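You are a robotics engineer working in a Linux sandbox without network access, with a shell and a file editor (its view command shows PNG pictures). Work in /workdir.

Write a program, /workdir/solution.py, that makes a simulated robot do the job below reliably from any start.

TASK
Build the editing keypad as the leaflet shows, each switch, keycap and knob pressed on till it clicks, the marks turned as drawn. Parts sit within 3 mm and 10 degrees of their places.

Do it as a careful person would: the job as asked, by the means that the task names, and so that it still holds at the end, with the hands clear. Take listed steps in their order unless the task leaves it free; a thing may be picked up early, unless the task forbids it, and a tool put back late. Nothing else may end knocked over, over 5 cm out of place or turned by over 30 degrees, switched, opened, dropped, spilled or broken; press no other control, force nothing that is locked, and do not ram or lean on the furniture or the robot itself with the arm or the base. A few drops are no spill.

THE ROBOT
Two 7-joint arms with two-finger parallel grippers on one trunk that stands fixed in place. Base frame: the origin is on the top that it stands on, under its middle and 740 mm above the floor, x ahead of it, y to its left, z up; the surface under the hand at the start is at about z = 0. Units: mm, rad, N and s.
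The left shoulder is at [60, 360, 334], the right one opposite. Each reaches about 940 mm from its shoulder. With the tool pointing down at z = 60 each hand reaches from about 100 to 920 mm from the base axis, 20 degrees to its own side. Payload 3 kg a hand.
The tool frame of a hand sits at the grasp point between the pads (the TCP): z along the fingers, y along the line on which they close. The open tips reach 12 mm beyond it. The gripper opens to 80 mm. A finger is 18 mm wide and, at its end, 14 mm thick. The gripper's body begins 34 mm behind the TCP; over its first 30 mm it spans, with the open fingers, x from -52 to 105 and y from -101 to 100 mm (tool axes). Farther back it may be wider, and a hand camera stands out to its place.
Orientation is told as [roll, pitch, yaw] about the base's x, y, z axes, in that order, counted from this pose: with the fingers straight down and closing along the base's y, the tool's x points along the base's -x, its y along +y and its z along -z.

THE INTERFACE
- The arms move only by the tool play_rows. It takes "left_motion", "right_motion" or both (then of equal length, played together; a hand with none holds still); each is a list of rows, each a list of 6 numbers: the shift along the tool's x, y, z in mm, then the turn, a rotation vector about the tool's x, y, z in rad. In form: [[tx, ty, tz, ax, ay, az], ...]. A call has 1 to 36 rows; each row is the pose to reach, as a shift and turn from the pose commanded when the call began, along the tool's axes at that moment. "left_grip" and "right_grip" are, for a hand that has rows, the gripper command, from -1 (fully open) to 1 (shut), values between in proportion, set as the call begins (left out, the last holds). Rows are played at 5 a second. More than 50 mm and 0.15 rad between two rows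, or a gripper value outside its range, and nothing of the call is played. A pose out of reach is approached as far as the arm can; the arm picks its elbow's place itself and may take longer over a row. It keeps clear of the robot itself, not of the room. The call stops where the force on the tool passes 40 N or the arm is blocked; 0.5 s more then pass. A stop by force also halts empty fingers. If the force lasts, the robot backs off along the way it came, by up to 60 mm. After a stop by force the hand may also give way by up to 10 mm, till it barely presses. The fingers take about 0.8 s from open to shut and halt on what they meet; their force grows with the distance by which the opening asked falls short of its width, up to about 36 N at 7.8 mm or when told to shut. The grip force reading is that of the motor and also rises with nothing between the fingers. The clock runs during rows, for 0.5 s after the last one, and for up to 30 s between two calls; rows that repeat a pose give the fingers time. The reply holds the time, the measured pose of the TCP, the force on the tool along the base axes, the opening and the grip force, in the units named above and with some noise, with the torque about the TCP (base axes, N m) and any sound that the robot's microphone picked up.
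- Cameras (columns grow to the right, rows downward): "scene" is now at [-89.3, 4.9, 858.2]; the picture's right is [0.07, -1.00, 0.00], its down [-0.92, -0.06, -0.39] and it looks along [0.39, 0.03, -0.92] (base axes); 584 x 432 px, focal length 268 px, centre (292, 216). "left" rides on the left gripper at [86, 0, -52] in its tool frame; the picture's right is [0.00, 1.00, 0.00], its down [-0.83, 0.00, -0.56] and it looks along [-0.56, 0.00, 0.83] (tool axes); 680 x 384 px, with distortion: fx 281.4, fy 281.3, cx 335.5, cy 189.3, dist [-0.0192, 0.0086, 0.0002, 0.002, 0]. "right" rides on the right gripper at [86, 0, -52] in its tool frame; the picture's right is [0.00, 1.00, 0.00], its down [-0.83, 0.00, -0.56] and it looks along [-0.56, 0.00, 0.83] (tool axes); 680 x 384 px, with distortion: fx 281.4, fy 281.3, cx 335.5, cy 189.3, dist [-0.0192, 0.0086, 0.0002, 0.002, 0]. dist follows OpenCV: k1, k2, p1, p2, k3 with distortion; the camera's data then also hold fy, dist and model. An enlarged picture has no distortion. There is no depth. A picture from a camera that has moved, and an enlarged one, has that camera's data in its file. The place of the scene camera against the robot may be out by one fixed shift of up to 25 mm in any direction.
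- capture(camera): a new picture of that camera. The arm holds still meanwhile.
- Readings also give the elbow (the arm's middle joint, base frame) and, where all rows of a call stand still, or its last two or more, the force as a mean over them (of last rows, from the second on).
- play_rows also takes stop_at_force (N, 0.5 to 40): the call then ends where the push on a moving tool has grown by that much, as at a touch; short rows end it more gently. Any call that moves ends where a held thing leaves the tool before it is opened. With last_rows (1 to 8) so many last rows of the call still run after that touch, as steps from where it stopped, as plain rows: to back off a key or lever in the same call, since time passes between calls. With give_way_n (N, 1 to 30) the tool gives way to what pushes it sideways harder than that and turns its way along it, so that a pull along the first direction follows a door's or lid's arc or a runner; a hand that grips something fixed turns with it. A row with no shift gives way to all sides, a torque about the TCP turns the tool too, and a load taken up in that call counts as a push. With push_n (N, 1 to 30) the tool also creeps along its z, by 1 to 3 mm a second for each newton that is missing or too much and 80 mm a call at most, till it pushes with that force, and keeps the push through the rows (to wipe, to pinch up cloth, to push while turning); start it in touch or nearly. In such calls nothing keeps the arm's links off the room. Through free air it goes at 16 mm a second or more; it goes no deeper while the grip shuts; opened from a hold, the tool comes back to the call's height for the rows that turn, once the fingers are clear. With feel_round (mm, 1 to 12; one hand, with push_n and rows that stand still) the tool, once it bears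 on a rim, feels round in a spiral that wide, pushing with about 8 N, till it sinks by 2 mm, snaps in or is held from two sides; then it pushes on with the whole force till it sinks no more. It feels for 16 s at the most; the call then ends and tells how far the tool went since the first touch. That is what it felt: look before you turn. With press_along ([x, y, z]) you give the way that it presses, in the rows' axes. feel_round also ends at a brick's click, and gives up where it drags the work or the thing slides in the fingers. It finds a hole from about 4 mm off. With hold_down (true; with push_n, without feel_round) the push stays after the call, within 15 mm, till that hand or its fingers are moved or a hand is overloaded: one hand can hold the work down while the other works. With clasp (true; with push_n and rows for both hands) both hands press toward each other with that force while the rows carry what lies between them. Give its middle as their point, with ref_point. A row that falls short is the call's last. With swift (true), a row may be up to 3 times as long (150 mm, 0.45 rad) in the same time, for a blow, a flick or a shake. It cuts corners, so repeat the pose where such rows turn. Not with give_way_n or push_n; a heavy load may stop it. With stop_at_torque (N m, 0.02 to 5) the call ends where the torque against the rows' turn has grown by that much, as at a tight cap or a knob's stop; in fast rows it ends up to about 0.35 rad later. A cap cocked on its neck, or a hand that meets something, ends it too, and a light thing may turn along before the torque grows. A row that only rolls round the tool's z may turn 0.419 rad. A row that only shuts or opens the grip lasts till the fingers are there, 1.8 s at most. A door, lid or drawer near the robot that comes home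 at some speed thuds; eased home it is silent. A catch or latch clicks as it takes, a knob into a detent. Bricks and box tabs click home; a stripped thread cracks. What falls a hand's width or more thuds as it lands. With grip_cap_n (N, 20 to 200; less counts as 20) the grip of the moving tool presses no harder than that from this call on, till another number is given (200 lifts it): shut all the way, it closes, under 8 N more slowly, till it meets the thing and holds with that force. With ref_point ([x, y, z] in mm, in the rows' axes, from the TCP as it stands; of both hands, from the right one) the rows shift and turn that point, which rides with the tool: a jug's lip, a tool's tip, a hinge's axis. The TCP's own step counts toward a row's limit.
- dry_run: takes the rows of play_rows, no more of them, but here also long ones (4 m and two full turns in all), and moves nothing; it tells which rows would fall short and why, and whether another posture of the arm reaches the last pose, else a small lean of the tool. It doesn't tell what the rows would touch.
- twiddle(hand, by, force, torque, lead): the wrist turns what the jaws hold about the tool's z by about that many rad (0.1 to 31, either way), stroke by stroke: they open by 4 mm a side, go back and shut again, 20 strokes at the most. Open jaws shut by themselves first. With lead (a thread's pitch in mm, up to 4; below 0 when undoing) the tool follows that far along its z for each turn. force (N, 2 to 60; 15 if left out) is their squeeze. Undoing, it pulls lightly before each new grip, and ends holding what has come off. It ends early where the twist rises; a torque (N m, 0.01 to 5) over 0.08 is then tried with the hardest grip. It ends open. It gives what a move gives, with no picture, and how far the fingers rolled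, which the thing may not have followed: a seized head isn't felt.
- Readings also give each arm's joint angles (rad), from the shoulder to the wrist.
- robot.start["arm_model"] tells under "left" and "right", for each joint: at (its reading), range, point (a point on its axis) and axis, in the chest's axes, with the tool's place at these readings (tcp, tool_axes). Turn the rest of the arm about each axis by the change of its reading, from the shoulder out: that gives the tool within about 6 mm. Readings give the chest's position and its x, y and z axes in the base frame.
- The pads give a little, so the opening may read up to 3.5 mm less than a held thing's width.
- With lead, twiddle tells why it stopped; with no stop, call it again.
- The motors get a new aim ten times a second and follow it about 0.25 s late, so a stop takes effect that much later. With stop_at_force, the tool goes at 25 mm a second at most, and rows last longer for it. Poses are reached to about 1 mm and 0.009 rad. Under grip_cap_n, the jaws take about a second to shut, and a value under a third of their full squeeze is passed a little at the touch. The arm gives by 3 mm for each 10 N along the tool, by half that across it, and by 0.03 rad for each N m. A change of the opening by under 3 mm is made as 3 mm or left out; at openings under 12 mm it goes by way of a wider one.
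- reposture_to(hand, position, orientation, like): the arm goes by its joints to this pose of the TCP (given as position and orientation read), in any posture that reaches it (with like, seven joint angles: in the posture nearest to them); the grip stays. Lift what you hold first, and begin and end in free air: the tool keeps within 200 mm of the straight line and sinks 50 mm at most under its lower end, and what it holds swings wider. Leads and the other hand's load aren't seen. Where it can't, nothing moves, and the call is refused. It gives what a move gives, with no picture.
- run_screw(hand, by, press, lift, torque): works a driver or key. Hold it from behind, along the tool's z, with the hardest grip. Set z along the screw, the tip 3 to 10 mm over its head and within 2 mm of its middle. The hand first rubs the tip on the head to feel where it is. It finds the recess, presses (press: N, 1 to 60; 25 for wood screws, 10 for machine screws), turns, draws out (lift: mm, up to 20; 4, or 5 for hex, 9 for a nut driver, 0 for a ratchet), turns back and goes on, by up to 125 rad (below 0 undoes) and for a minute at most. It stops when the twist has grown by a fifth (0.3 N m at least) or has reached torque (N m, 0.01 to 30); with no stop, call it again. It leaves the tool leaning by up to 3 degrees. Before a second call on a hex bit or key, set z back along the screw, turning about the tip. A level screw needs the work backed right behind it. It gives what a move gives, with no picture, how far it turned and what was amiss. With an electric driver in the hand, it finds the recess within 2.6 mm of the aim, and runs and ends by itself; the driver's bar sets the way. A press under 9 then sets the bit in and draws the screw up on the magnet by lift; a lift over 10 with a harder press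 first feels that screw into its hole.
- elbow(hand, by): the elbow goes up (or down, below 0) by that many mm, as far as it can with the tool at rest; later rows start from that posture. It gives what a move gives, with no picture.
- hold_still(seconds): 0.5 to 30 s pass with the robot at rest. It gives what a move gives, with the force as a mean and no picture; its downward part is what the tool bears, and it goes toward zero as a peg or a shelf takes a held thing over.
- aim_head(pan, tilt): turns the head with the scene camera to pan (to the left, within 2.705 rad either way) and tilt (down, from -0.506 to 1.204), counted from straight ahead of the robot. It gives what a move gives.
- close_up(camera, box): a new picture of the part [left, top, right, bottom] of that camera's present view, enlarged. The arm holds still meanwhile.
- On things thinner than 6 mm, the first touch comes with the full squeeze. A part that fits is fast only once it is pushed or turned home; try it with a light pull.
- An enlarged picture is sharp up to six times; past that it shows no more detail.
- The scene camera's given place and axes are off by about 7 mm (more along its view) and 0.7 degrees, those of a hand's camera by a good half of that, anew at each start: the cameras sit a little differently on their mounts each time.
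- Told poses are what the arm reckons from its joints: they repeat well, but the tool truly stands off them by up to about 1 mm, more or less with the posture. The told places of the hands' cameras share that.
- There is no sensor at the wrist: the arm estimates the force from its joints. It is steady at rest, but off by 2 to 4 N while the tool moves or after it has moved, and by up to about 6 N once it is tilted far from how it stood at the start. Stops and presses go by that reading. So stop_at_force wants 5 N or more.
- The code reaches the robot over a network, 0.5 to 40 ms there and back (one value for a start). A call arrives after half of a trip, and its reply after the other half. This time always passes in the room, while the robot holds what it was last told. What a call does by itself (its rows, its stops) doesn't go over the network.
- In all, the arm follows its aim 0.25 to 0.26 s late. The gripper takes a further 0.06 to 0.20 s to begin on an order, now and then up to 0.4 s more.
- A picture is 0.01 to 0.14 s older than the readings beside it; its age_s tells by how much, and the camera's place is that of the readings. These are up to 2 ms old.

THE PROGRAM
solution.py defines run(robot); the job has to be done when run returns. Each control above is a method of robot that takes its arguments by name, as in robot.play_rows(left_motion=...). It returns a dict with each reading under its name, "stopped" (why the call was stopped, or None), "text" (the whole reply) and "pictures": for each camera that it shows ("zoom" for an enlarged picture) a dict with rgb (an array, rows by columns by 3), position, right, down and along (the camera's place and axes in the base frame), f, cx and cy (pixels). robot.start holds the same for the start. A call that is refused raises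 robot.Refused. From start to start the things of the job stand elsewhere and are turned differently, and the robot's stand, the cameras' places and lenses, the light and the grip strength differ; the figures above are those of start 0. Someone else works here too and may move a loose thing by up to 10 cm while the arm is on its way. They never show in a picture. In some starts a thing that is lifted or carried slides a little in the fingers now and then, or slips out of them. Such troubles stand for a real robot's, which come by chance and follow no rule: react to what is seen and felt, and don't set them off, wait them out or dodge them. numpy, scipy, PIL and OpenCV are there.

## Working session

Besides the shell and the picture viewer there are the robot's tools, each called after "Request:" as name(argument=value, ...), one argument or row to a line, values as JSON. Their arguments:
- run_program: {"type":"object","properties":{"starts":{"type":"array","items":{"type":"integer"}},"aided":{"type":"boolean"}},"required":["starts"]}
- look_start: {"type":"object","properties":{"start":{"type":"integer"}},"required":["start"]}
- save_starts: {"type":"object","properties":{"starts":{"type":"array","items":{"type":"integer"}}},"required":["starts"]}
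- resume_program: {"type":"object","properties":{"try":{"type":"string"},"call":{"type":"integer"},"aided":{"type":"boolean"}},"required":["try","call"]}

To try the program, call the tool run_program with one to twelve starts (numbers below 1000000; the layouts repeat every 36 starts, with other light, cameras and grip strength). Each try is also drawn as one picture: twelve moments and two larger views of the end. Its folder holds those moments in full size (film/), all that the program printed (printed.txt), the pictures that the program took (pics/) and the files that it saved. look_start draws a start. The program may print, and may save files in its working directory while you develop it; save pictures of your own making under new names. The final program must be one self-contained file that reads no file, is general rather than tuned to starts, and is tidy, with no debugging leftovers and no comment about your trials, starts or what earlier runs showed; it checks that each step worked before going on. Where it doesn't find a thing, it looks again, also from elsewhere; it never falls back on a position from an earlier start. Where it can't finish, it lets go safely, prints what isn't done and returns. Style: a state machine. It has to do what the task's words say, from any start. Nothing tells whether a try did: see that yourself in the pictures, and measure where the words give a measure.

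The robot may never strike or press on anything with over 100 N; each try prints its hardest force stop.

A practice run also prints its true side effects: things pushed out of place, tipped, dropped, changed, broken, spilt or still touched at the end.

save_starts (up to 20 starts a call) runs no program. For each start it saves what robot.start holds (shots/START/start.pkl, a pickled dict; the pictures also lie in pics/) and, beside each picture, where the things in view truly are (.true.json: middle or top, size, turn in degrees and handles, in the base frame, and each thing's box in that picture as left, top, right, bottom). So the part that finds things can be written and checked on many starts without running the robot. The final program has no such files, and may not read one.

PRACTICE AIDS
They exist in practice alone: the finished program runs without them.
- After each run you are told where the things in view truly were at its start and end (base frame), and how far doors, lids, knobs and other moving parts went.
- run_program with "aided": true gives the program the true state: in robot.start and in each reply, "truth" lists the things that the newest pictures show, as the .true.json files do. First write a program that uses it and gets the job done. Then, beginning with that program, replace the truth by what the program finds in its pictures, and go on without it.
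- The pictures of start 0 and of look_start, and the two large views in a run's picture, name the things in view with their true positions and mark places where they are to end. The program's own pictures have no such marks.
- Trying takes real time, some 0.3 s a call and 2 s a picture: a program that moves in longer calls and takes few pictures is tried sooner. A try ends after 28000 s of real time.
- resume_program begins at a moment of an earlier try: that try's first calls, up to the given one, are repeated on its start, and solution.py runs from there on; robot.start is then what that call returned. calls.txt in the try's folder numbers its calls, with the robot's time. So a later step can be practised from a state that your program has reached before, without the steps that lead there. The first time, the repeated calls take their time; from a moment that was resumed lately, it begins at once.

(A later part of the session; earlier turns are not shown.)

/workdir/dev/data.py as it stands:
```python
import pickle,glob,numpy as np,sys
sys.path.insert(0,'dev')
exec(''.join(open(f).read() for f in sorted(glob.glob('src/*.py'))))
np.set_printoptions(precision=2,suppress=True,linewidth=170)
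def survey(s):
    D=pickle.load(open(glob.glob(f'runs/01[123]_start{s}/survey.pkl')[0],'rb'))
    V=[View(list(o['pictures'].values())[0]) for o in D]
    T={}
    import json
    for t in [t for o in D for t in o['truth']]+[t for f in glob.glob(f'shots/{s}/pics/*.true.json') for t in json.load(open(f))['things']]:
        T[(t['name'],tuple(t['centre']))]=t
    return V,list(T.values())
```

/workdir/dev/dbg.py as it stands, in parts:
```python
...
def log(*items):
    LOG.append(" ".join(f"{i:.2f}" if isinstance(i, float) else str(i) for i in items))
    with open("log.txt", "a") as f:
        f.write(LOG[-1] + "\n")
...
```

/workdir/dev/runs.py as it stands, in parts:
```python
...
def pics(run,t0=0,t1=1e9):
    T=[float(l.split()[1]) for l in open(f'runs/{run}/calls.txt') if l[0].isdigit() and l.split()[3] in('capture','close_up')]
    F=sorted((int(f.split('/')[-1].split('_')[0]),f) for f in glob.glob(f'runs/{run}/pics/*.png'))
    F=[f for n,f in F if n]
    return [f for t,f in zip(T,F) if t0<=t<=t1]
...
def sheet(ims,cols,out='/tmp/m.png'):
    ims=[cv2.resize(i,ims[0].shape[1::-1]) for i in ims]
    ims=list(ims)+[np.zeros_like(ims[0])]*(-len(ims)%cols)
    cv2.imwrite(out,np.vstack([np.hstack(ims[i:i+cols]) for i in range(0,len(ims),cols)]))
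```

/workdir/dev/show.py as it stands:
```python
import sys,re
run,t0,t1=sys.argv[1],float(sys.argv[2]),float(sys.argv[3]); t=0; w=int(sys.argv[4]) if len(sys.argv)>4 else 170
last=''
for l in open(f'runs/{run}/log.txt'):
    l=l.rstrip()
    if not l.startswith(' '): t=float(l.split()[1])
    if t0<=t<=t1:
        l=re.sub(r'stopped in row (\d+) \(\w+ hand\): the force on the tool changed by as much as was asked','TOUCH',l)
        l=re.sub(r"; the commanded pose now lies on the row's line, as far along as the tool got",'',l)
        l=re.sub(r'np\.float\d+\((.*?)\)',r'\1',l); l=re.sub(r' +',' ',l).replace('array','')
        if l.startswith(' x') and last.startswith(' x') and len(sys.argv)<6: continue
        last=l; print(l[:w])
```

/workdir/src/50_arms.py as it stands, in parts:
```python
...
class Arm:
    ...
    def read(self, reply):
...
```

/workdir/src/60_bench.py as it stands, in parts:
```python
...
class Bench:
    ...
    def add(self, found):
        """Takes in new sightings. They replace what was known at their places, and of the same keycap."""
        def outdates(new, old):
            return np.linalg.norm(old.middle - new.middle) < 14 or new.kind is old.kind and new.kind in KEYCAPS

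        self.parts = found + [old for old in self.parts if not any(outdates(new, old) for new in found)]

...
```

```bash
cd /workdir; python dev/show.py 038_start264 0 60 220 all | cut -c1-260 | head -50; echo ------; python dev/show.py 038_start259 0 130 220 all | cut -c1-260 | head -70
```

```text
clear_view 0.00
find_case 8.40
 x right [145. 188.33 160. 1.42 0. ] 1 row 3, 4 (row 3: the arm would meet the other arm; short by 8.0 mm and 0.052 rad; no clear posture reaches the last pose from here; it does with the t
 x right [145. 188.33 160. 1.42 0. ] 3 row 6, 7 (row 6: the arm would meet the other arm; short by 8.0 mm and 0.0 rad; no clear posture reaches the last pose from here; it does with the too
 x right [145. 188.33 150. 2.92 0. ] 1 row 3, 4 (row 3: the arm would meet the other arm; short by 4.0 mm and 0.157 rad; no clear posture reaches the last pose from here; it does with the t
 x right [145. 188.33 150. 2.92 0. ] 3 row 7, 8 (row 7: the arm would meet the other arm; short by 7.0 mm and 0.0 rad; no clear posture reaches the last pose from here; it does with the too
 x right [145. 188.33 150. 2.92 0. ] 6 row 8, 9 (row 8: the arm would meet the other arm; short by 3.0 mm and 0.157 rad; no clear posture reaches the last pose from here; it does with the t
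 x right [145. 188.33 90. 4.32 0. ] 1 row 6, 7, 8 (row 6: the arm would meet the robot's body; short by 9.0 mm and 1.274 rad; no clear posture reaches the last pose from here; it does with
 x right [145. 188.33 90. 4.32 0. ] 3 row 7, 8, 9, 10, 11 (row 7: the arm would meet the robot's body; short by 0.0 mm and 0.681 rad; no clear posture reaches the last pose from here; it d
 x right [190. 188.33 90. 4.32 0. ] 1 row 6, 7, 8 (row 6: the arm would meet the robot's body; short by 8.0 mm and 1.187 rad; another posture of the arm reaches the last pose)
 x right [190. 188.33 90. 4.32 0. ] 3 row 7, 8, 9, 10, 11 (row 7: the arm would meet the robot's body; short by 0.0 mm and 0.681 rad; another posture of the arm reaches the last pose)
 x right [113.18 156.51 90. 4.32 0. ] 1 row 6, 7, 8 (row 6: the arm would meet the robot's body; short by 10.0 mm and 1.326 rad; another posture of the arm reaches the last pose)
 x right [113.18 156.51 90. 4.32 0. ] 3 row 7, 8, 9, 10, 11 (row 7: the arm would meet the robot's body; short by 0.0 mm and 0.681 rad; another posture of the arm reaches the last pose)
 case [138.37 195.24 0.81] -110.80 [-6.63 6.91 0.81]
 case [140.55 195.02 1.52] -110.91 [ 2.18 -0.22 0.71]
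 case [139.08 142.84 1.16] -110.33 [ -1.47 -52.18 -0.36]
 case [140.15 141.65 1.18] -110.38 [ 1.07 -1.19 0.02]
 case [138.34 139.62 1.31] -110.31 [-1.81 -2.03 0.13]
------
clear_view 0.00
find_case 9.80
 case [237.9 264.83 10.7 ] -111.62 [-15.43 6.5 10.7 ]
 case [238.2 250.96 10.9 ] -111.68 [ 0.29 -13.87 0.2 ]
 fix left 2 [0. 0. 0.] [0. 0. 0.] [253.33 258.33 0. ] -111.00 0.00 False
 case [237.9 264.83 10.7 ] -111.62 [-15.43 6.5 10.7 ]
 case [238.2 250.96 10.9 ] -111.68 [ 0.29 -13.87 0.2 ]
 fix left 2 [0. 0. 0.] [0. 0. 0.] [253.33 258.33 0. ] -111.00 0.00 False
 x left [330. 0. 200. 0. 0.] 1 row 5, 6 (row 5: joint 2, 7 at its end (1 is at the shoulder); short by 8.0 mm and 0.82 rad; another posture of the arm reaches the last pose)
 x left [330. 0. 200. 0. 0.] 3 row 7, 8, 9 (row 7: joint 2, 7 at its end (1 is at the shoulder); short by 1.0 mm and 0.803 rad; another posture of the arm reaches the last pose)
 x left [330. 0. 200. 0. 0.] 6 row 9, 10, 11 (row 9: joint 2, 7 at its end (1 is at the shoulder); short by 1.0 mm and 0.785 rad; another posture of the arm reaches the last pose)
 case [237.5 264.97 10.72] -111.56 [-15.83 6.64 10.72]
 case [238.19 251. 11.33] -111.67 [ 0.69 -13.97 0.61]
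 fix left 2 [0. 0. 0.] [0. 0. 0.] [253.33 258.33 0. ] -111.00 0.00 False
 case [237.5 264.97 10.72] -111.56 [-15.83 6.64 10.72]
 case [238.19 251. 11.33] -111.67 [ 0.69 -13.97 0.61]
 fix left 2 [0. 0. 0.] [0. 0. 0.] [253.33 258.33 0. ] -111.00 0.00 False
 x left [330. 0. 200. 0. 0.] 1 row 5, 6 (row 5: joint 2, 7 at its end (1 is at the shoulder); short by 8.0 mm and 0.803 rad; another posture of the arm reaches the last pose)
 x left [330. 0. 200. 0. 0.] 3 row 7, 8, 9 (row 7: joint 2, 7 at its end (1 is at the shoulder); short by 1.0 mm and 0.803 rad; another posture of the arm reaches the last pose)
 x left [330. 0. 200. 0. 0.] 6 row 9, 10, 11 (row 9: joint 2, 7 at its end (1 is at the shoulder); short by 2.0 mm and 0.785 rad; another posture of the arm reaches the last pose)
 case [237.54 264.96 10.87] -111.58 [-15.8 6.63 10.87]
 case [238.05 251.01 11.11] -111.69 [ 0.51 -13.95 0.25]
 fix left 2 [0. 0. 0.] [0. 0. 0.] [253.33 258.33 0. ] -111.00 0.00 False
 case [237.54 264.96 10.87] -111.58 [-15.8 6.63 10.87]
 case [238.05 251.01 11.11] -111.69 [ 0.51 -13.95 0.25]
 fix left 2 [0. 0. 0.] [0. 0. 0.] [253.33 258.33 0. ] -111.00 0.00 False
 x left [330. 0. 200. 0. 0.] 1 row 5, 6 (row 5: joint 2, 7 at its end (1 is at the shoulder); short by 8.0 mm and 0.803 rad; another posture of the arm reaches the last pose)
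 x left [330. 0. 200. 0. 0.] 3 row 7, 8, 9 (row 7: joint 2, 7 at its end (1 is at the shoulder); short by 1.0 mm and 0.803 rad; another posture of the arm reaches the last pose)
 x left [330. 0. 200. 0. 0.] 6 row 9, 10, 11 (row 9: joint 2, 7 at its end (1 is at the shoulder); short by 1.0 mm and 0.785 rad; another posture of the arm reaches the last pose)
 x left [343.33 258.33 90. -3.38 0. ] 1 row 5, 6 (row 5: the arm would meet the robot's body; short by 3.0 mm and 0.262 rad; another posture of the arm reaches the last pose)
 x left [343.33 258.33 90. -3.38 0. ] 3 row 6, 7, 8, 9 (row 6: the arm would meet the robot's body; short by 0.0 mm and 0.995 rad; another posture of the arm reaches the last pose)
 x left [343.33 258.33 90. -3.38 0. ] 6 row 9, 10, 11 (row 9: the arm would meet the robot's body; short by 1.0 mm and 0.332 rad; another posture of the arm reaches the last pose)
 x left [343.33 258.33 90. -3.38 0. ] 6 row 11, 12 (row 11: the arm would meet the robot's body; short by 2.0 mm and 0.244 rad; another posture of the arm reaches the last pose)
 x left [316.97 194.69 90. -3.38 0. ] 1 row 5, 6 (row 5: joint 7 at its end (1 is at the shoulder); short by 4.0 mm and 0.489 rad; another posture of the arm reaches the last pose)
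 x left [316.97 194.69 90. -3.38 0. ] 3 row 6, 7, 8, 9 (row 6: the arm would meet the robot's body; short by 0.0 mm and 0.995 rad; another posture of the arm reaches the last pose)
 x left [316.97 194.69 90. -3.38 0. ] 6 row 9, 10, 11 (row 9: the arm would meet the robot's body; short by 1.0 mm and 0.541 rad; another posture of the arm reaches the last pose)
 x left [316.97 194.69 90. -3.38 0. ] 6 row 11, 12 (row 11: joint 7 at its end (1 is at the shoulder); short by 3.0 mm and 0.471 rad; another posture of the arm reaches the last pose)
 x left [253.33 168.33 90. -3.38 0. ] 1 row 5, 6 (row 5: joint 7 at its end (1 is at the shoulder); short by 6.0 mm and 0.716 rad; another posture of the arm reaches the last pose)
 x left [253.33 168.33 90. -3.38 0. ] 3 row 6, 7, 8, 9 (row 6: the arm would meet the robot's body; short by 0.0 mm and 0.995 rad; another posture of the arm reaches the last pose)
 x left [253.33 168.33 90. -3.38 0. ] 6 row 9, 10, 11 (row 9: joint 2, 7 at its end (1 is at the shoulder); short by 0.0 mm and 0.698 rad; another posture of the arm reaches the last pose)
 x left [253.33 168.33 90. -3.38 0. ] 6 row 11, 12 (row 11: joint 7 at its end (1 is at the shoulder); short by 5.0 mm and 0.698 rad; another posture of the arm reaches the last pose)
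 case [237.48 265.18 10.61] -111.61 [-15.85 6.85 10.61]
 fix left 1 [0. 0. 0.] [0. 0. 0.] [253.33 258.33 0. ] -111.00 0.00 False
 case [237.48 265.18 10.61] -111.61 [-15.85 6.85 10.61]
 fix left 1 [0. 0. 0.] [0. 0. 0.] [253.33 258.33 0. ] -111.00 0.00 False
 case [237.35 264.98 10.76] -111.59 [-15.98 6.64 10.76]
 case [238.31 251.02 11.27] -111.69 [ 0.96 -13.96 0.51]
 fix left 2 [0. 0. 0.] [0. 0. 0.] [253.33 258.33 0. ] -111.00 0.00 False
 case [237.35 264.98 10.76] -111.59 [-15.98 6.64 10.76]
 case [238.31 251.02 11.27] -111.69 [ 0.96 -13.96 0.51]
 fix left 2 [0. 0. 0.] [0. 0. 0.] [253.33 258.33 0. ] -111.00 0.00 False
 x left [330. 0. 200. 0. 0.] 1 row 5, 6 (row 5: joint 2, 7 at its end (1 is at the shoulder); short by 8.0 mm and 0.803 rad; another posture of the arm reaches the last pose)
 x left [330. 0. 200. 0. 0.] 3 row 7, 8, 9 (row 7: joint 2, 7 at its end (1 is at the shoulder); short by 1.0 mm and 0.803 rad; another posture of the arm reaches the last pose)
 x left [330. 0. 200. 0. 0.] 6 row 9, 10, 11 (row 9: joint 2, 7 at its end (1 is at the shoulder); short by 1.0 mm and 0.785 rad; another posture of the arm reaches the last pose)
 case [237.59 265.06 10.81] -111.61 [-15.75 6.73 10.81]
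 case [238.26 251. 11.23] -111.72 [ 0.67 -14.07 0.42]
 fix left 2 [0. 0. 0.] [0. 0. 0.] [253.33 258.33 0. ] -111.00 0.00 False
 case [237.59 265.06 10.81] -111.61 [-15.75 6.73 10.81]
 case [238.26 251. 11.23] -111.72 [ 0.67 -14.07 0.42]
 fix left 2 [0. 0. 0.] [0. 0. 0.] [253.33 258.33 0. ] -111.00 0.00 False
 x left [330. 0. 200. 0. 0.] 1 row 5, 6 (row 5: joint 2, 7 at its end (1 is at the shoulder); short by 8.0 mm and 0.803 rad; another posture of the arm reaches the last pose)
 x left [330. 0. 200. 0. 0.] 3 row 7, 8, 9 (row 7: joint 2, 7 at its end (1 is at the shoulder); short by 1.0 mm and 0.803 rad; another posture of the arm reaches the last pose)
 x left [330. 0. 200. 0. 0.] 6 row 9, 10, 11 (row 9: joint 2, 7 at its end (1 is at the shoulder); short by 2.0 mm and 0.785 rad; another posture of the arm reaches the last pose)
 case [237.64 264.78 11. ] -111.56 [-15.69 6.45 11. ]
 case [238.17 250.95 11.28] -111.70 [ 0.54 -13.83 0.27]
 fix left 2 [0. 0. 0.] [0. 0. 0.] [253.33 258.33 0. ] -111.00 0.00 False
 case [237.64 264.78 11. ] -111.56 [-15.69 6.45 11. ]
 case [238.17 250.95 11.28] -111.70 [ 0.54 -13.83 0.27]
 fix left 2 [0. 0. 0.] [0. 0. 0.] [253.33 258.33 0. ] -111.00 0.00 False
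 x left [330. 0. 200. 0. 0.] 1 row 5, 6 (row 5: joint 2, 7 at its end (1 is at the shoulder); short by 8.0 mm and 0.803 rad; another posture of the arm reaches the last pose)
```

```bash
cd /workdir && cat src/30_vision.py; sed -n 120,235p src/40_finding.py
```

```text
# ---------------------------------------------------------------- pictures

class View:
    """One picture with its camera. `fix` corrects the told place of the camera, along its own axes.
    `tool` is the pose of the hand that took it; `screens` are (solid, pose) pairs that block the view."""

    def __init__(self, picture, fix=np.zeros(6)):
        self.tool, self.screens = None, []
        self.image = np.asarray(picture["rgb"], np.float32)
        left, _, right = np.linalg.svd(np.array([picture["right"], picture["down"], picture["along"]]).T)
        self.told = Pose(picture["position"], left @ right)
        self.camera = self.told.nudged(fix)
        self.focal = np.array([picture["f"], picture.get("fy", picture["f"])])
        self.centre = np.array([picture["cx"], picture["cy"]]) - 0.5
        self.dist = picture.get("dist")
        self.size = np.array(self.image.shape[1::-1])

    def distort(self, xy):
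        if self.dist is None:
            return xy
        k1, k2, p1, p2, k3 = self.dist
        x, y = np.clip(xy[..., 0], -2, 2), np.clip(xy[..., 1], -2, 2)
        r = x * x + y * y
        gain = r * (k1 + r * (k2 + r * k3))
        return xy + np.stack([x * gain + 2 * p1 * x * y + p2 * (r + 2 * x * x),
                              y * gain + p1 * (r + 2 * y * y) + 2 * p2 * x * y], -1)

    def project(self, points):
        local = (np.asarray(points, float) - self.camera.p) @ self.camera.R
        return self.centre + self.focal * self.distort(local[..., :2] / np.maximum(local[..., 2:], 1e-3))

    def on_level(self, pixels, z):
        wanted = xy = (np.asarray(pixels, float) - self.centre) / self.focal
        for _ in range(4):
            xy = xy + wanted - self.distort(xy)
        return self.along_rays(self.camera(np.concatenate([xy, np.ones_like(xy[..., :1])], -1)), z)

    def along_rays(self, points, z):
        """The points moved along the lines of sight to this height."""
        rays = points - self.camera.p
        return self.camera.p + rays * (z - self.camera.p[2]) / np.minimum(rays[..., 2:], -1e-3)

    def inside(self, pixels, margin=0.0):
        return np.all((pixels >= margin) & (pixels <= self.size - 1 - margin), -1)

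    def hidden(self, points, screens, grow=0.5):
        """Which of the points lie behind one of these screens."""
        behind, rays = np.zeros(len(points), bool), points - self.camera.p
        rays /= np.linalg.norm(rays, axis=1, keepdims=True)
        for solid, place in screens:
            back, toward = place.inverse(), place(solid.middle) - self.camera.p
            near = toward @ toward - (rays @ toward) ** 2 < (solid.radius + 2 * grow) ** 2
            if near.any():
                behind[near] |= solid.hides(back(self.camera.p), back(points[near]), grow)
        return behind

    def scale(self, point):
        """Pixels per mm at a point."""
        return self.focal[0] / max(1.0, (point - self.camera.p) @ self.camera.R[:, 2])

    def sample(self, pixels, image=None):
        pixels = pixels.astype(np.float32)
        return cv2.remap(self.image if image is None else image, pixels[..., 0], pixels[..., 1],
                         cv2.INTER_LINEAR, borderMode=cv2.BORDER_REPLICATE)

    def flatten(self, pose, half, density):
        """The x-y plane of `pose` as seen square on (columns along x, rows along y), and where it is in view."""
        xs, ys = (np.arange(-round(h * density), round(h * density) + 1) / density for h in np.broadcast_to(half, 2))
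        x, y = np.meshgrid(xs, ys)
        pixels = self.project(pose(np.stack([x, y, np.zeros_like(x)], -1)))
        blur = 0.4 * self.scale(pose.p) / density
        image = cv2.GaussianBlur(self.image, (0, 0), min(blur, 4.0)) if blur > 0.6 else self.image
        return self.sample(pixels, image), self.inside(pixels)


class Edges:
    """Points along the visible edges of a shape in one view, and where the picture shows those edges."""

    def __init__(self, view, shape, pose):
        self.view = view
        eye = pose.inverse()(view.camera.p)
        outlines = [solid.points[cv2.convexHull(view.project(pose(solid.points)).astype(np.float32),
                                                clockwise=True, returnPoints=False)[:, 0]] for solid in shape.solids]
        points, tangents, contrasts, owners = [], [], [], []
        for index, (outline, contrast) in enumerate([(outline, shape.contrast) for outline in outlines] + shape.marks):
            sides = np.roll(outline, -1, 0) - outline
            lengths = np.linalg.norm(sides, axis=1)
            counts = np.maximum((lengths > 0.6) * 1, (lengths / shape.spacing - 0.8).astype(int))
            side = np.repeat(np.arange(len(outline)), counts)
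            share = (np.arange(len(side)) - (np.cumsum(counts) - counts)[side] + 1) / (counts[side] + 1)
            points.append(outline[side] + sides[side] * share[:, None])
            tangents.append(sides[side] / lengths[side, None])
            contrasts += [contrast] * len(side)
            owners += [index] * len(side)
        points = np.vstack(points)
        seen = (pose(points) - view.camera.p) @ view.camera.R[:, 2] > 20
        for index, solid in enumerate(shape.solids):
            seen &= ~solid.hides(eye, points, 0.1 if solid.points[:, 2].max() > 15 else -0.08) | np.equal(owners, index)
        for solid in shape.covers:
            seen &= ~solid.hides(eye, points)
        seen &= ~view.hidden(pose(points), view.screens)
        self.points, self.tangents, self.contrasts = points[seen], np.vstack(tangents)[seen], np.array(contrasts)[seen]
        self.marked = self.contrasts.any(1) & (np.array(owners)[seen] >= len(outlines))

    def measure(self, pose, reach):
        """Looks across each edge, `reach` mm to both sides, for the sharpest change of colour."""
        view = self.view
        pixels = view.project(pose(self.points))
        self.scale = view.scale(pose(np.average(self.points, 0, view.inside(pixels) + 1e-6)))
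        along = view.project(pose(self.points + 0.1 * self.tangents)) - pixels
        along /= np.linalg.norm(along, axis=1, keepdims=True) + 1e-9
        self.normals = np.stack([along[:, 1], -along[:, 0]], 1)
        span = max(2.0, round(reach * self.scale))
        offsets = np.arange(-span - 2.5, span + 2.6, 0.5)
        across = pixels[:, None] + offsets[None, :, None] * self.normals[:, None]
        spread = max(0.6, 0.12 * self.scale)
        profile = sum(view.sample(across + k * spread * along[:, None]) for k in (-1, 0, 1)) / 3
        slope = ndimage.gaussian_filter1d(profile, 2.0, axis=1, order=1) * 2
        grey = slope.mean(2, keepdims=True)
        strength = np.where(self.contrasts.any(1)[:, None], (slope * self.contrasts[:, None]).sum(2),
                            np.linalg.norm(slope - 0.4 * grey, axis=2))
        favoured = strength * (1 - 0.3 * (offsets / span) ** 2)
        best, rows = favoured[:, 5:-5].argmax(1) + 5, np.arange(len(pixels))
        before, peak, after = (strength[rows, best + k] for k in (-1, 0, 1))
        fine = 0.5 * (before - after) / np.minimum(before - 2 * peak + after, -1e-6)
        self.in_view = view.inside(pixels, span + 2)
        self.found = pixels + (offsets[best] + 0.5 * np.clip(fine, -1, 1))[:, None] * self.normals
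        clearness = np.clip(peak / (0.06 * profile.mean((1, 2)) + 2.0), 0, 1)
        self.weights = clearness * (np.abs(fine) < 1.5) * self.in_view * np.where(self.marked, 1.0, 0.5)

    def misses(self, pose):
        return ((self.view.project(pose(self.points)) - self.found) * self.normals).sum(1) / self.scale

    def support(self, pose, chosen=True):
        """The share of the chosen points in view that lie on a clear edge."""
        chosen = chosen & self.in_view
        good = np.abs(self.misses(pose)) < max(0.4, 0.7 / self.scale)
        good &= self.weights > np.where(self.marked, 0.3, 0.12)
        return float(good[chosen].sum() / max(chosen.sum(), 12))


ON_TABLE = np.array([5, 5, 0.001, 1e-5, 1e-5, 1.0])


def fit(views, shape, guess, leeway=ON_TABLE, reaches=(1.2, 0.6, 0.5)):
    """The pose near `guess` at which the shape's edges lie on those of the pictures.
    `leeway` is how far each of its six coordinates may be expected to be off."""
    pose, step, leeway = guess, np.zeros(6), np.r_[leeway[:5], 1e-5 if shape.turned else leeway[5]]
    deltas = np.diag([0.02, 0.02, 0.02, 0.002, 0.002, 0.002])
    for reach in reaches:
        edges = [Edges(view, shape, pose) for view in views]
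        edges = [edge for edge in edges if len(edge.points)]
        if not edges:
            return guess, []
        for edge in edges:
            edge.measure(pose, reach)
        weights = np.concatenate([edge.weights for edge in edges])

        def misses(at):
            placed = guess.nudged(at)
            return np.concatenate([edge.misses(placed) for edge in edges])

        slopes = np.stack([(misses(step + delta) - misses(step)) / delta.sum() for delta in deltas], 1)
        for tolerance in np.maximum(np.array([1.0, 0.5, 0.3, 0.2]) * reach, 0.4):
            miss = misses(step)
            trust = weights / (1 + (miss / tolerance) ** 2) ** 2 / 0.3 ** 2
            normal = slopes.T @ (slopes * trust[:, None]) + np.diag(leeway ** -2.0)
            step = step - np.linalg.solve(normal, slopes.T @ (trust * miss) + step / leeway ** 2)
        pose = guess.nudged(step)
    return pose, edges


def agreement(edges, pose, marked=True):
    return min((edge.support(pose, edge.marked == marked) for edge in edges), default=0.0)


    return kept


def footprint(view, z=0.0):
    """Middle and half size of the piece of table that a view shows."""
    corners = view.on_level(rectangle(0, view.size[0], 0, view.size[1]), z)[:, :2]
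    low, high = np.maximum(corners.min(0), TABLE_AREA[0]), np.minimum(corners.max(0), TABLE_AREA[1])
    return (low + high) / 2, np.maximum((high - low) / 2, 1)


def find_edge(view):
    """How far to the side the table's right edge lies: where the colour changes all along a line."""
    image, seen = view.flatten(Pose((220, -550, 0)), (330, 180), 0.25)
    logs = cv2.GaussianBlur(np.log(image + 20), (0, 0), 1.0)
    tint = logs - 0.7 * logs.mean(2, keepdims=True)
    steps = np.minimum(np.linalg.norm(tint[4:] - tint[:-4], axis=2), 0.15) * seen[4:] * seen[:-4]
    return -722.0 + 4 * steps.mean(1).argmax()


def find_leaflet(view):
    """The pose of the leaflet: the board whose foot and lower sides best part white paper from its surroundings."""
    slope = np.array([LEAFLET_LEAN, 0, LEAFLET_HEIGHT]) / np.hypot(LEAFLET_LEAN, LEAFLET_HEIGHT)
    foot = [np.array([0, y, 0]) for y in np.linspace(-200, 200, 15)]
    sides = [up * slope + (0, side * LEAFLET_HALF, 0) for side in (-1, 1) for up in np.linspace(10, 130, 7)]
    inward = 6 * np.array([slope] * len(foot) + [(0, -np.sign(point[1]), 0) for point in sides])
    white = np.log(cv2.GaussianBlur(view.image.min(2), (0, 0), 0.7) + 10)
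    places = np.mgrid[280:720:6, -300:500:8, 0:1].reshape(3, -1).T
    best = (0.1, None)
    for yaw in np.radians(np.arange(-12, 13, 2.0)):
        inner, outer = (view.sample(view.project(places[:, None] + Pose.flat(0, 0, 0, yaw)(foot + sides + k * inward)),
                                    white) for k in (1, -1))
        scores = np.clip(inner - outer, -0.1, 0.3).mean(1)
        if scores.max() > best[0]:
            best = (scores.max(), Pose.flat(*places[scores.argmax()], yaw))
    if best[1] is None:
        return None
    return fit([view], LEAFLET, best[1], np.array([10, 10, 1e-3, 1e-5, 1e-5, 0.05]), (8, 5))[0]


def guess_case(view, centre, half, count=3):
    """Likely poses of the case: where the picture is busy at its rim and slots, and plain between them."""
    density, margin = 0.6, 125
    image, seen = view.flatten(Pose((*centre[:2], PLATE_Z + 2)), np.add(half, margin), density)
    logs = cv2.GaussianBlur(np.log(image + 25), (0, 0), 1.0)
    slope = np.sqrt(sum(cv2.Sobel(logs, -1, *way, scale=0.125) ** 2 for way in ((1, 0), (0, 1))).sum(2))
    busy = np.where(seen, np.clip(slope / 0.06, 0.2, 1), 0.4).astype(np.float32)
    size = round(margin * density)
    grid = np.stack([*np.meshgrid(*[np.arange(-size, size + 1) / density] * 2), np.zeros((2 * size + 1,) * 2)], -1)
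    rim = (np.abs(grid[..., :2]) - CASE_HALF).max(2)
    slot = np.minimum(np.abs(grid[..., None, :2] - SOCKETS).max(3).min(2) - 9.5,
                      np.linalg.norm(grid[..., None, :2] - SHAFTS, axis=3).min(2) - 7)
    pattern = np.zeros(rim.shape, np.float32)
    for area, weight in ((np.abs(rim) < 2.5, 1), (slot < 0, 1.5), ((rim < -5) & (slot > 2), -2.5)):
        pattern[area] = weight / area.sum()
    guesses = []
    for degrees in range(0, 360, 3):
        turned = cv2.warpAffine(pattern, cv2.getRotationMatrix2D((size, size), -degrees, 1), pattern.shape)
        scores = cv2.matchTemplate(busy, turned, cv2.TM_CCORR)
        _, score, _, at = cv2.minMaxLoc(scores)
        x, y = centre[:2] + (at - (np.array(scores.shape[::-1]) - 1) / 2) / density
        guesses.append((score, Pose.flat(x, y, 0, np.radians(degrees))))
    kept = []
    for _, pose in sorted(guesses, key=lambda guess: -guess[0]):
        if all(np.linalg.norm(pose.p - other.p) > 20 or abs(wrap(pose.yaw - other.yaw)) > 0.3 for other in kept):
            kept.append(pose)
    return kept[:count]


def shows_sockets(view, case):
    """Whether a view takes in all the sockets of a case at this pose."""
    sockets = case(at_height(SOCKETS, PLATE_Z))
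    return np.all(view.inside(view.project(sockets), 7 * view.scale(case.p)) & ~view.hidden(sockets, view.screens))


def fit_case(view, shape, guesses, height=1.0, tilt=0.002):
    """The best fit of the case from these guesses, or None if the picture bears none of them out.
    `height` and `tilt` are how far off the view's idea of the table may be."""
    def better(best, guess):
        if best[0] > 0.88:
            return best
        pose, _ = fit([view], shape, guess, np.array([8, 8, height, 1e-5, 1e-5, 0.05]), (5, 2.5, 1.2))
        pose, edges = fit([view], shape, pose, np.array([2, 2, height, tilt, tilt, 0.02]), (0.8, 0.5))
        score = min(agreement(edges, pose), 1.3 * agreement(edges, pose, False) + 0.1)
        return (score, pose) if score > best[0] + 0.05 else best

    best = functools.reduce(better, guesses, (0.5, None))
    # The rows of sockets also match fairly well when they are off by one. It takes a view of their ends to tell.
    shifted = [best[1] @ Pose((way * SOCKET_PITCH, 0, 0)) for way in (-1, 1) if best[1]]
    if all(shows_sockets(view, case) for case in shifted):
        best = functools.reduce(better, shifted, best)
    return best[1]


def calibrate(sightings, shape, case, leeway):
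    """Refines together a camera's fix and the case's pose, from (view, pose at which it shows the case) pairs.
    `leeway` is how far the six coordinates of the one, then the other, may be off. Returns both, or None if
    the views don't come to agree. Their cameras are corrected in place."""
    views, poses = zip(*sightings)
    state = np.zeros(12)
    for reach, tolerance in ((0.6, 30), (1.5, 0.7), (0.6, 0.3)):
        edges = [Edges(view, shape, pose) for view, pose in zip(views, poses)]
        for edge, pose in zip(edges, poses):
            edge.measure(pose, reach)

        def misses(trial):
            for view in views:
                view.camera = view.told.nudged(trial[:6])
            miss = np.concatenate([np.sqrt(edge.weights) * edge.misses(case.nudged(trial[6:])) for edge in edges])
            return np.r_[miss / (1 + (miss / tolerance) ** 2) ** 0.4, 3 * trial / leeway]

        state = least_squares(misses, state, x_scale=leeway, max_nfev=15).x
        misses(state)
        poses = [case.nudged(state[6:])] * len(views)
    agreed = np.mean([agreement([edge], poses[0]) for edge in edges])
    log("    agreed", [round(agreement([edge], poses[0]), 2) for edge in edges])  #DBG
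    return (state[:6], poses[0]) if agreed > 0.55 else None
```

```bash
cd /workdir && grep -v '^      x ' runs/038_start259/log.txt | awk '{print $1,$2,$3}' | grep -v '^case' | uniq -c | head -60; grep -n 'fix right' runs/038_start259/log.txt | head -5; cat > /tmp/a.py <<'EOF'
exec(open('/workdir/dev/runs.py').read())
run='038_start259'
P=pics(run,9,45)
print(P)
ims=[cv2.resize(cv2.imread(f),(680,384)) for f in P[:9]]
sheet(ims,3)
EOF
python /tmp/a.py
```

```text
      1 clear_view 0.00 
      1 find_case 9.80 
      6 fix left 2
      2 fix left 1
      8 fix left 2
      2 fix left 1
      2 fix left 2
      1 agreed [1.0, 0.99,
      1 fix right 4
      1 agreed [1.0, 0.98,
      1 fix right 5
      1 agreed [1.0] 
      1 scene -434.00 [
      1 survey 364.90 
      4 fix left 1
      1 parts [('purpl', 63,
      1 choose 436.80 
      1 search 436.80 
      1 suspects [] 
      1 choose 460.20 
      1 search 460.20 
      1 suspects [] 
      1 suspects [(0.57, 244,
      1 odd 0.026026793 
      1 odd 0.011852838 
      1 odd 0.022366589 
      1 examined [244.28 250.54
     48 fix left 1
      1 odd 0.18037996 
      1 odd 0.17997664 
      1 examined [320. 444.
      1 suspects [(np.float32(0.16), 285,
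      1 odd 0.06284708 
      1 odd 0.05275935 
      1 odd 0.06042072 
      1 examined [285.27 222.72
      1 parts [('purpl', 63,
      1 suspects [(np.float32(0.21), 547,
      2 fix left 1
      2 fix left 0
     56 fix left 1
      1 odd 0.10262162 
      1 odd 0.007853291 
      1 odd 0.04779962 
      1 examined [ 164.75
      1 suspects [(np.float32(0.19), 320,
      1 suspects [(np.float32(0.1), 306,
      1 suspects [(np.float32(0.2), 325,
     20 fix left 1
      1 suspects [] 
     24 fix left 1
      1 suspects [] 
      1 suspects [(np.float32(0.27), -80,
     20 fix left 1
      1 suspects [(np.float32(0.09), 234,
      1 suspects [(np.float32(0.1), 321,
     16 fix left 1
      1 suspects [] 
     10 fix left 1
      2 fix left 0
124:    fix right 4 [1.32 0.88 5.06] [-0.3  0.5  0.1] [229.55 258.39   0.03] -111.83 0.02 True
131:    fix right 5 [1.3  0.77 5.13] [-0.31  0.48  0.22] [229.52 258.44  -0.05] -111.96 0.02 True
['runs/038_start259/pics/008_scene.png', 'runs/038_start259/pics/009_zoom.png', 'runs/038_start259/pics/014_left.png', 'runs/038_start259/pics/017_left.png', 'runs/038_start259/pics/021_left.png', 'runs/038_start259/pics/028_left.png', 'runs/038_start259/pics/031_left.png']
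```

View /tmp/m.png

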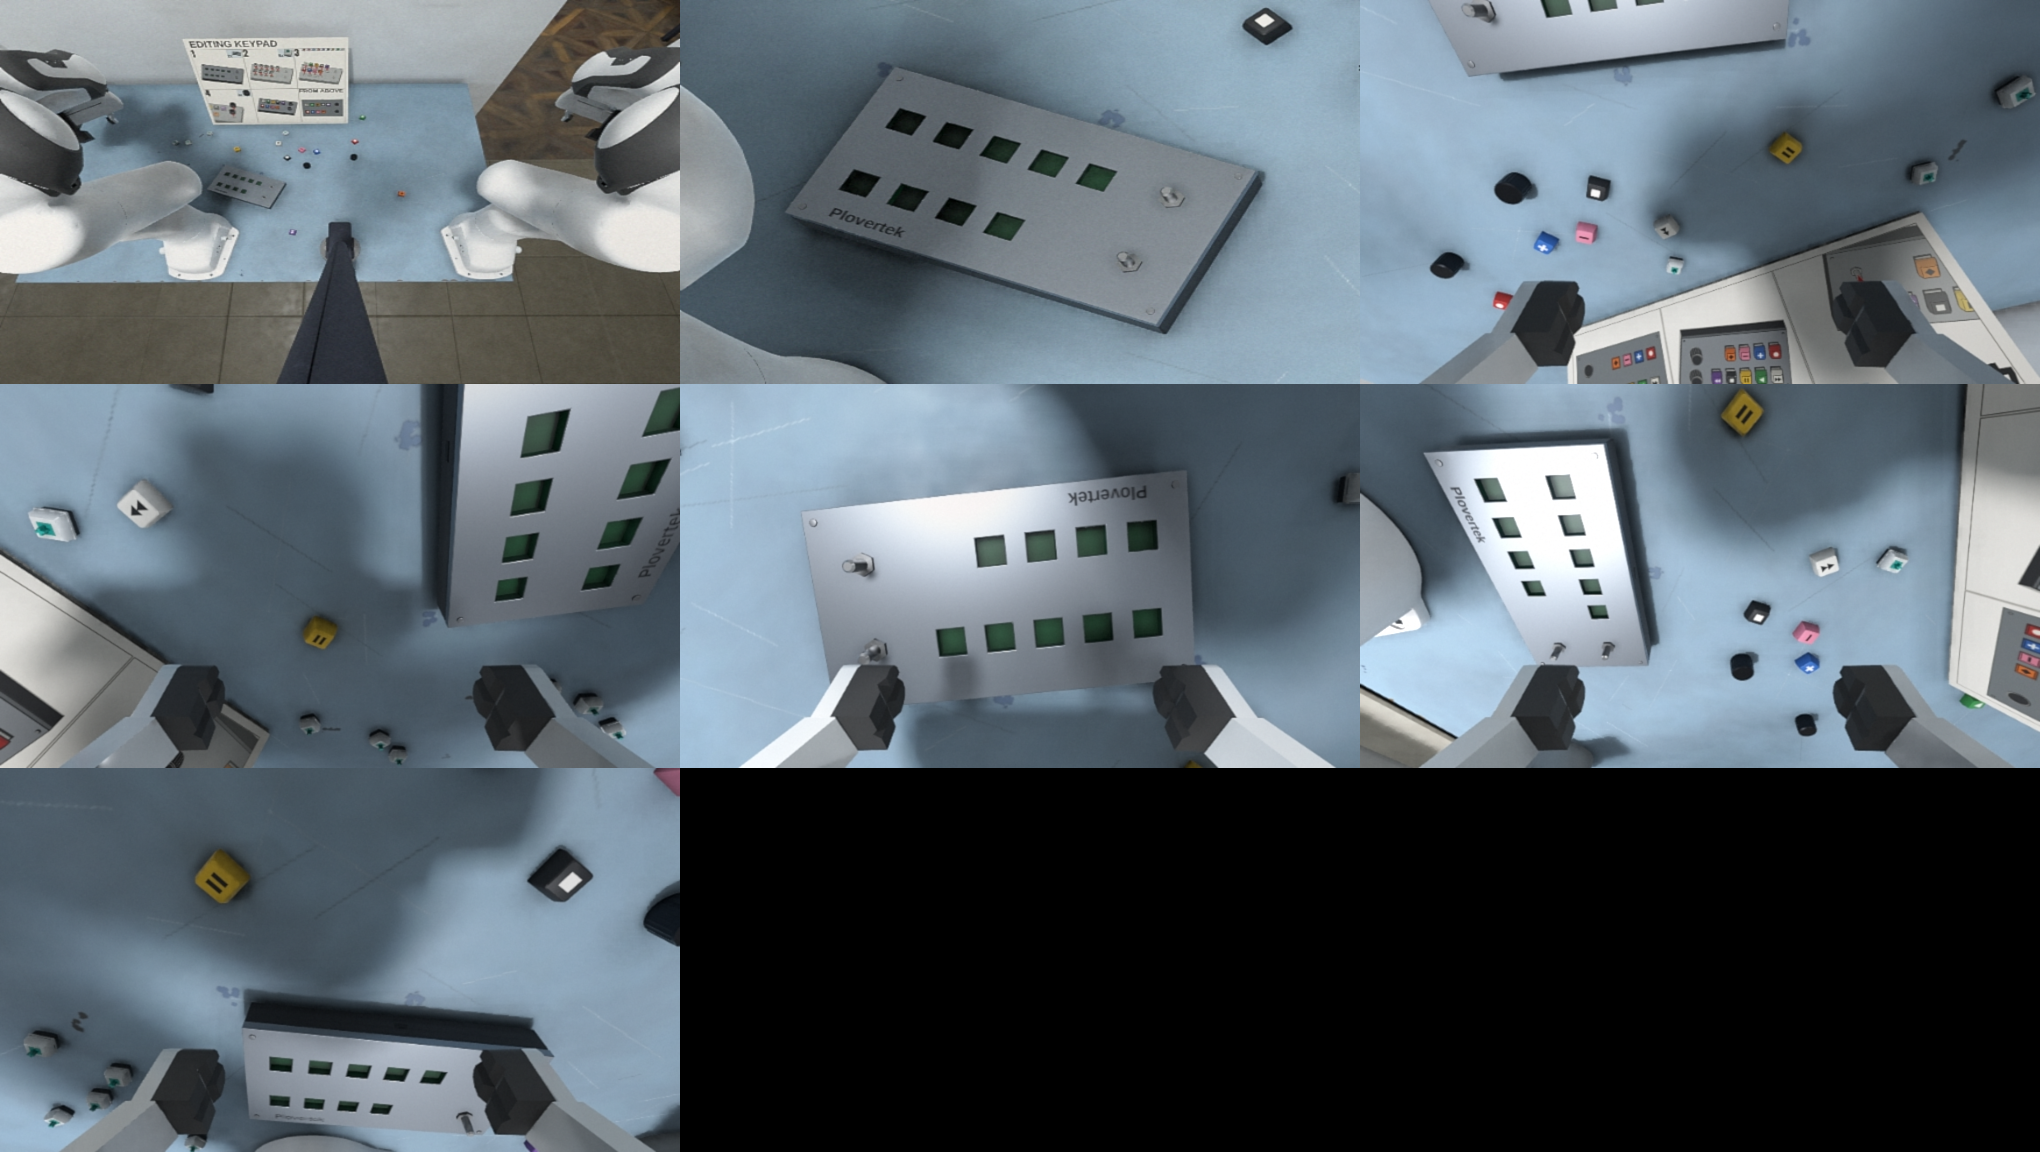

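```bash
cd /workdir && grep -n "easiest" src/*.py; python - <<'EOF'
import glob,re,collections,numpy as np
C=collections.Counter(); big=[]; F=[]
for f in sorted(glob.glob('runs/03[0-8]*/log.txt')):
    L=[l.split() for l in open(f) if l.split()[:1]==['fix']]
    seen=set()
    for a,b in zip(L[::2],L[1::2]):
        if a[1] in seen: continue
        seen.add(a[1]); C[(a[2],b[2],b[-1])]+=1
        n=[float(v) for v in re.findall(r'-?\d+\.?\d*',' '.join(b))]
        F.append(n[1:7])
        if int(a[2])<4 or b[-1]=='False': print(f[5:17],' '.join(a[:3]),'|',' '.join(b))
print(C); F=np.array(F); print(F.std(0),np.abs(F).max(0),len(F))
EOF
```

```text
src/70_plans.py:107:    def easiest(self, stances):
src/75_crew.py:94:            if any(self.go(at) for at in self.planner.easiest(stances)[:3]):
032_start109 fix left 3 | fix left 6 [4.08 3.62 4.63] [-0.09 -0.13 -0.12] [169.02 -67.08 0.17] -127.55 0.01 True
033_start119 fix left 2 | fix left 1 [0. 0. 0.] [0. 0. 0.] [177.75 -49.44 0. ] 88.73 0.00 False
034_start145 fix left 0 | fix left 0 [0. 0. 0.] [0. 0. 0.] [156.67 -63.33 0. ] -129.00 0.00 False
034_start151 fix left 2 | fix left 2 [0. 0. 0.] [0. 0. 0.] [228.47 258.4 0. ] -111.63 0.00 False
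034_start152 fix left 0 | fix left 0 [0. 0. 0.] [0. 0. 0.] [173.33 -68.33 0. ] -24.00 0.00 False
034_start157 fix left 1 | fix left 1 [0. 0. 0.] [0. 0. 0.] [225.61 136.78 0. ] -90.19 0.00 False
034_start160 fix left 0 | fix left 0 [0. 0. 0.] [0. 0. 0.] [238.42 7.36 0. ] 6.19 0.00 False
034_start192 fix right 3 | fix right 6 [-0.3 -0.05 14.09] [ 0.13 -0.4 0.29] [139.22 194.64 0.06] -110.51 0.03 True
037_start216 fix right 5 | fix right 1 [0. 0. 0.] [0. 0. 0.] [327.51 162.58 0. ] -164.88 0.00 False
037_start219 fix left 3 | fix left 1 [0. 0. 0.] [0. 0. 0.] [231.63 97.32 0. ] 167.42 0.00 False
037_start220 fix left 1 | fix left 1 [0. 0. 0.] [0. 0. 0.] [295. 158.33 0. ] -93.00 0.00 False
038_start259 fix left 2 | fix left 2 [0. 0. 0.] [0. 0. 0.] [253.33 258.33 0. ] -111.00 0.00 False
038_start262 fix left 3 | fix left 5 [ 2.29 -0.58 7.96] [ 0.41 -0.1 -0.1 ] [280.45 89.78 0.34] -89.91 0.03 True
Counter({('6', '6', 'True'): 62, ('5', '5', 'True'): 45, ('5', '6', 'True'): 8, ('4', '5', 'True'): 6, ('4', '4', 'True'): 4, ('0', '0', 'False'): 3, ('3', '6', 'True'): 2, ('2', '2', 'False'): 2, ('4', '6', 'True'): 2, ('1', '1', 'False'): 2, ('2', '1', 'False'): 1, ('5', '1', 'False'): 1, ('3', '1', 'False'): 1, ('3', '5', 'True'): 1})
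[2.10772157 2.2798617  4.74648957 0.21092851 0.22109653 0.21854482] [ 7.24  5.46 14.09  0.74  0.56  0.63] 140
```

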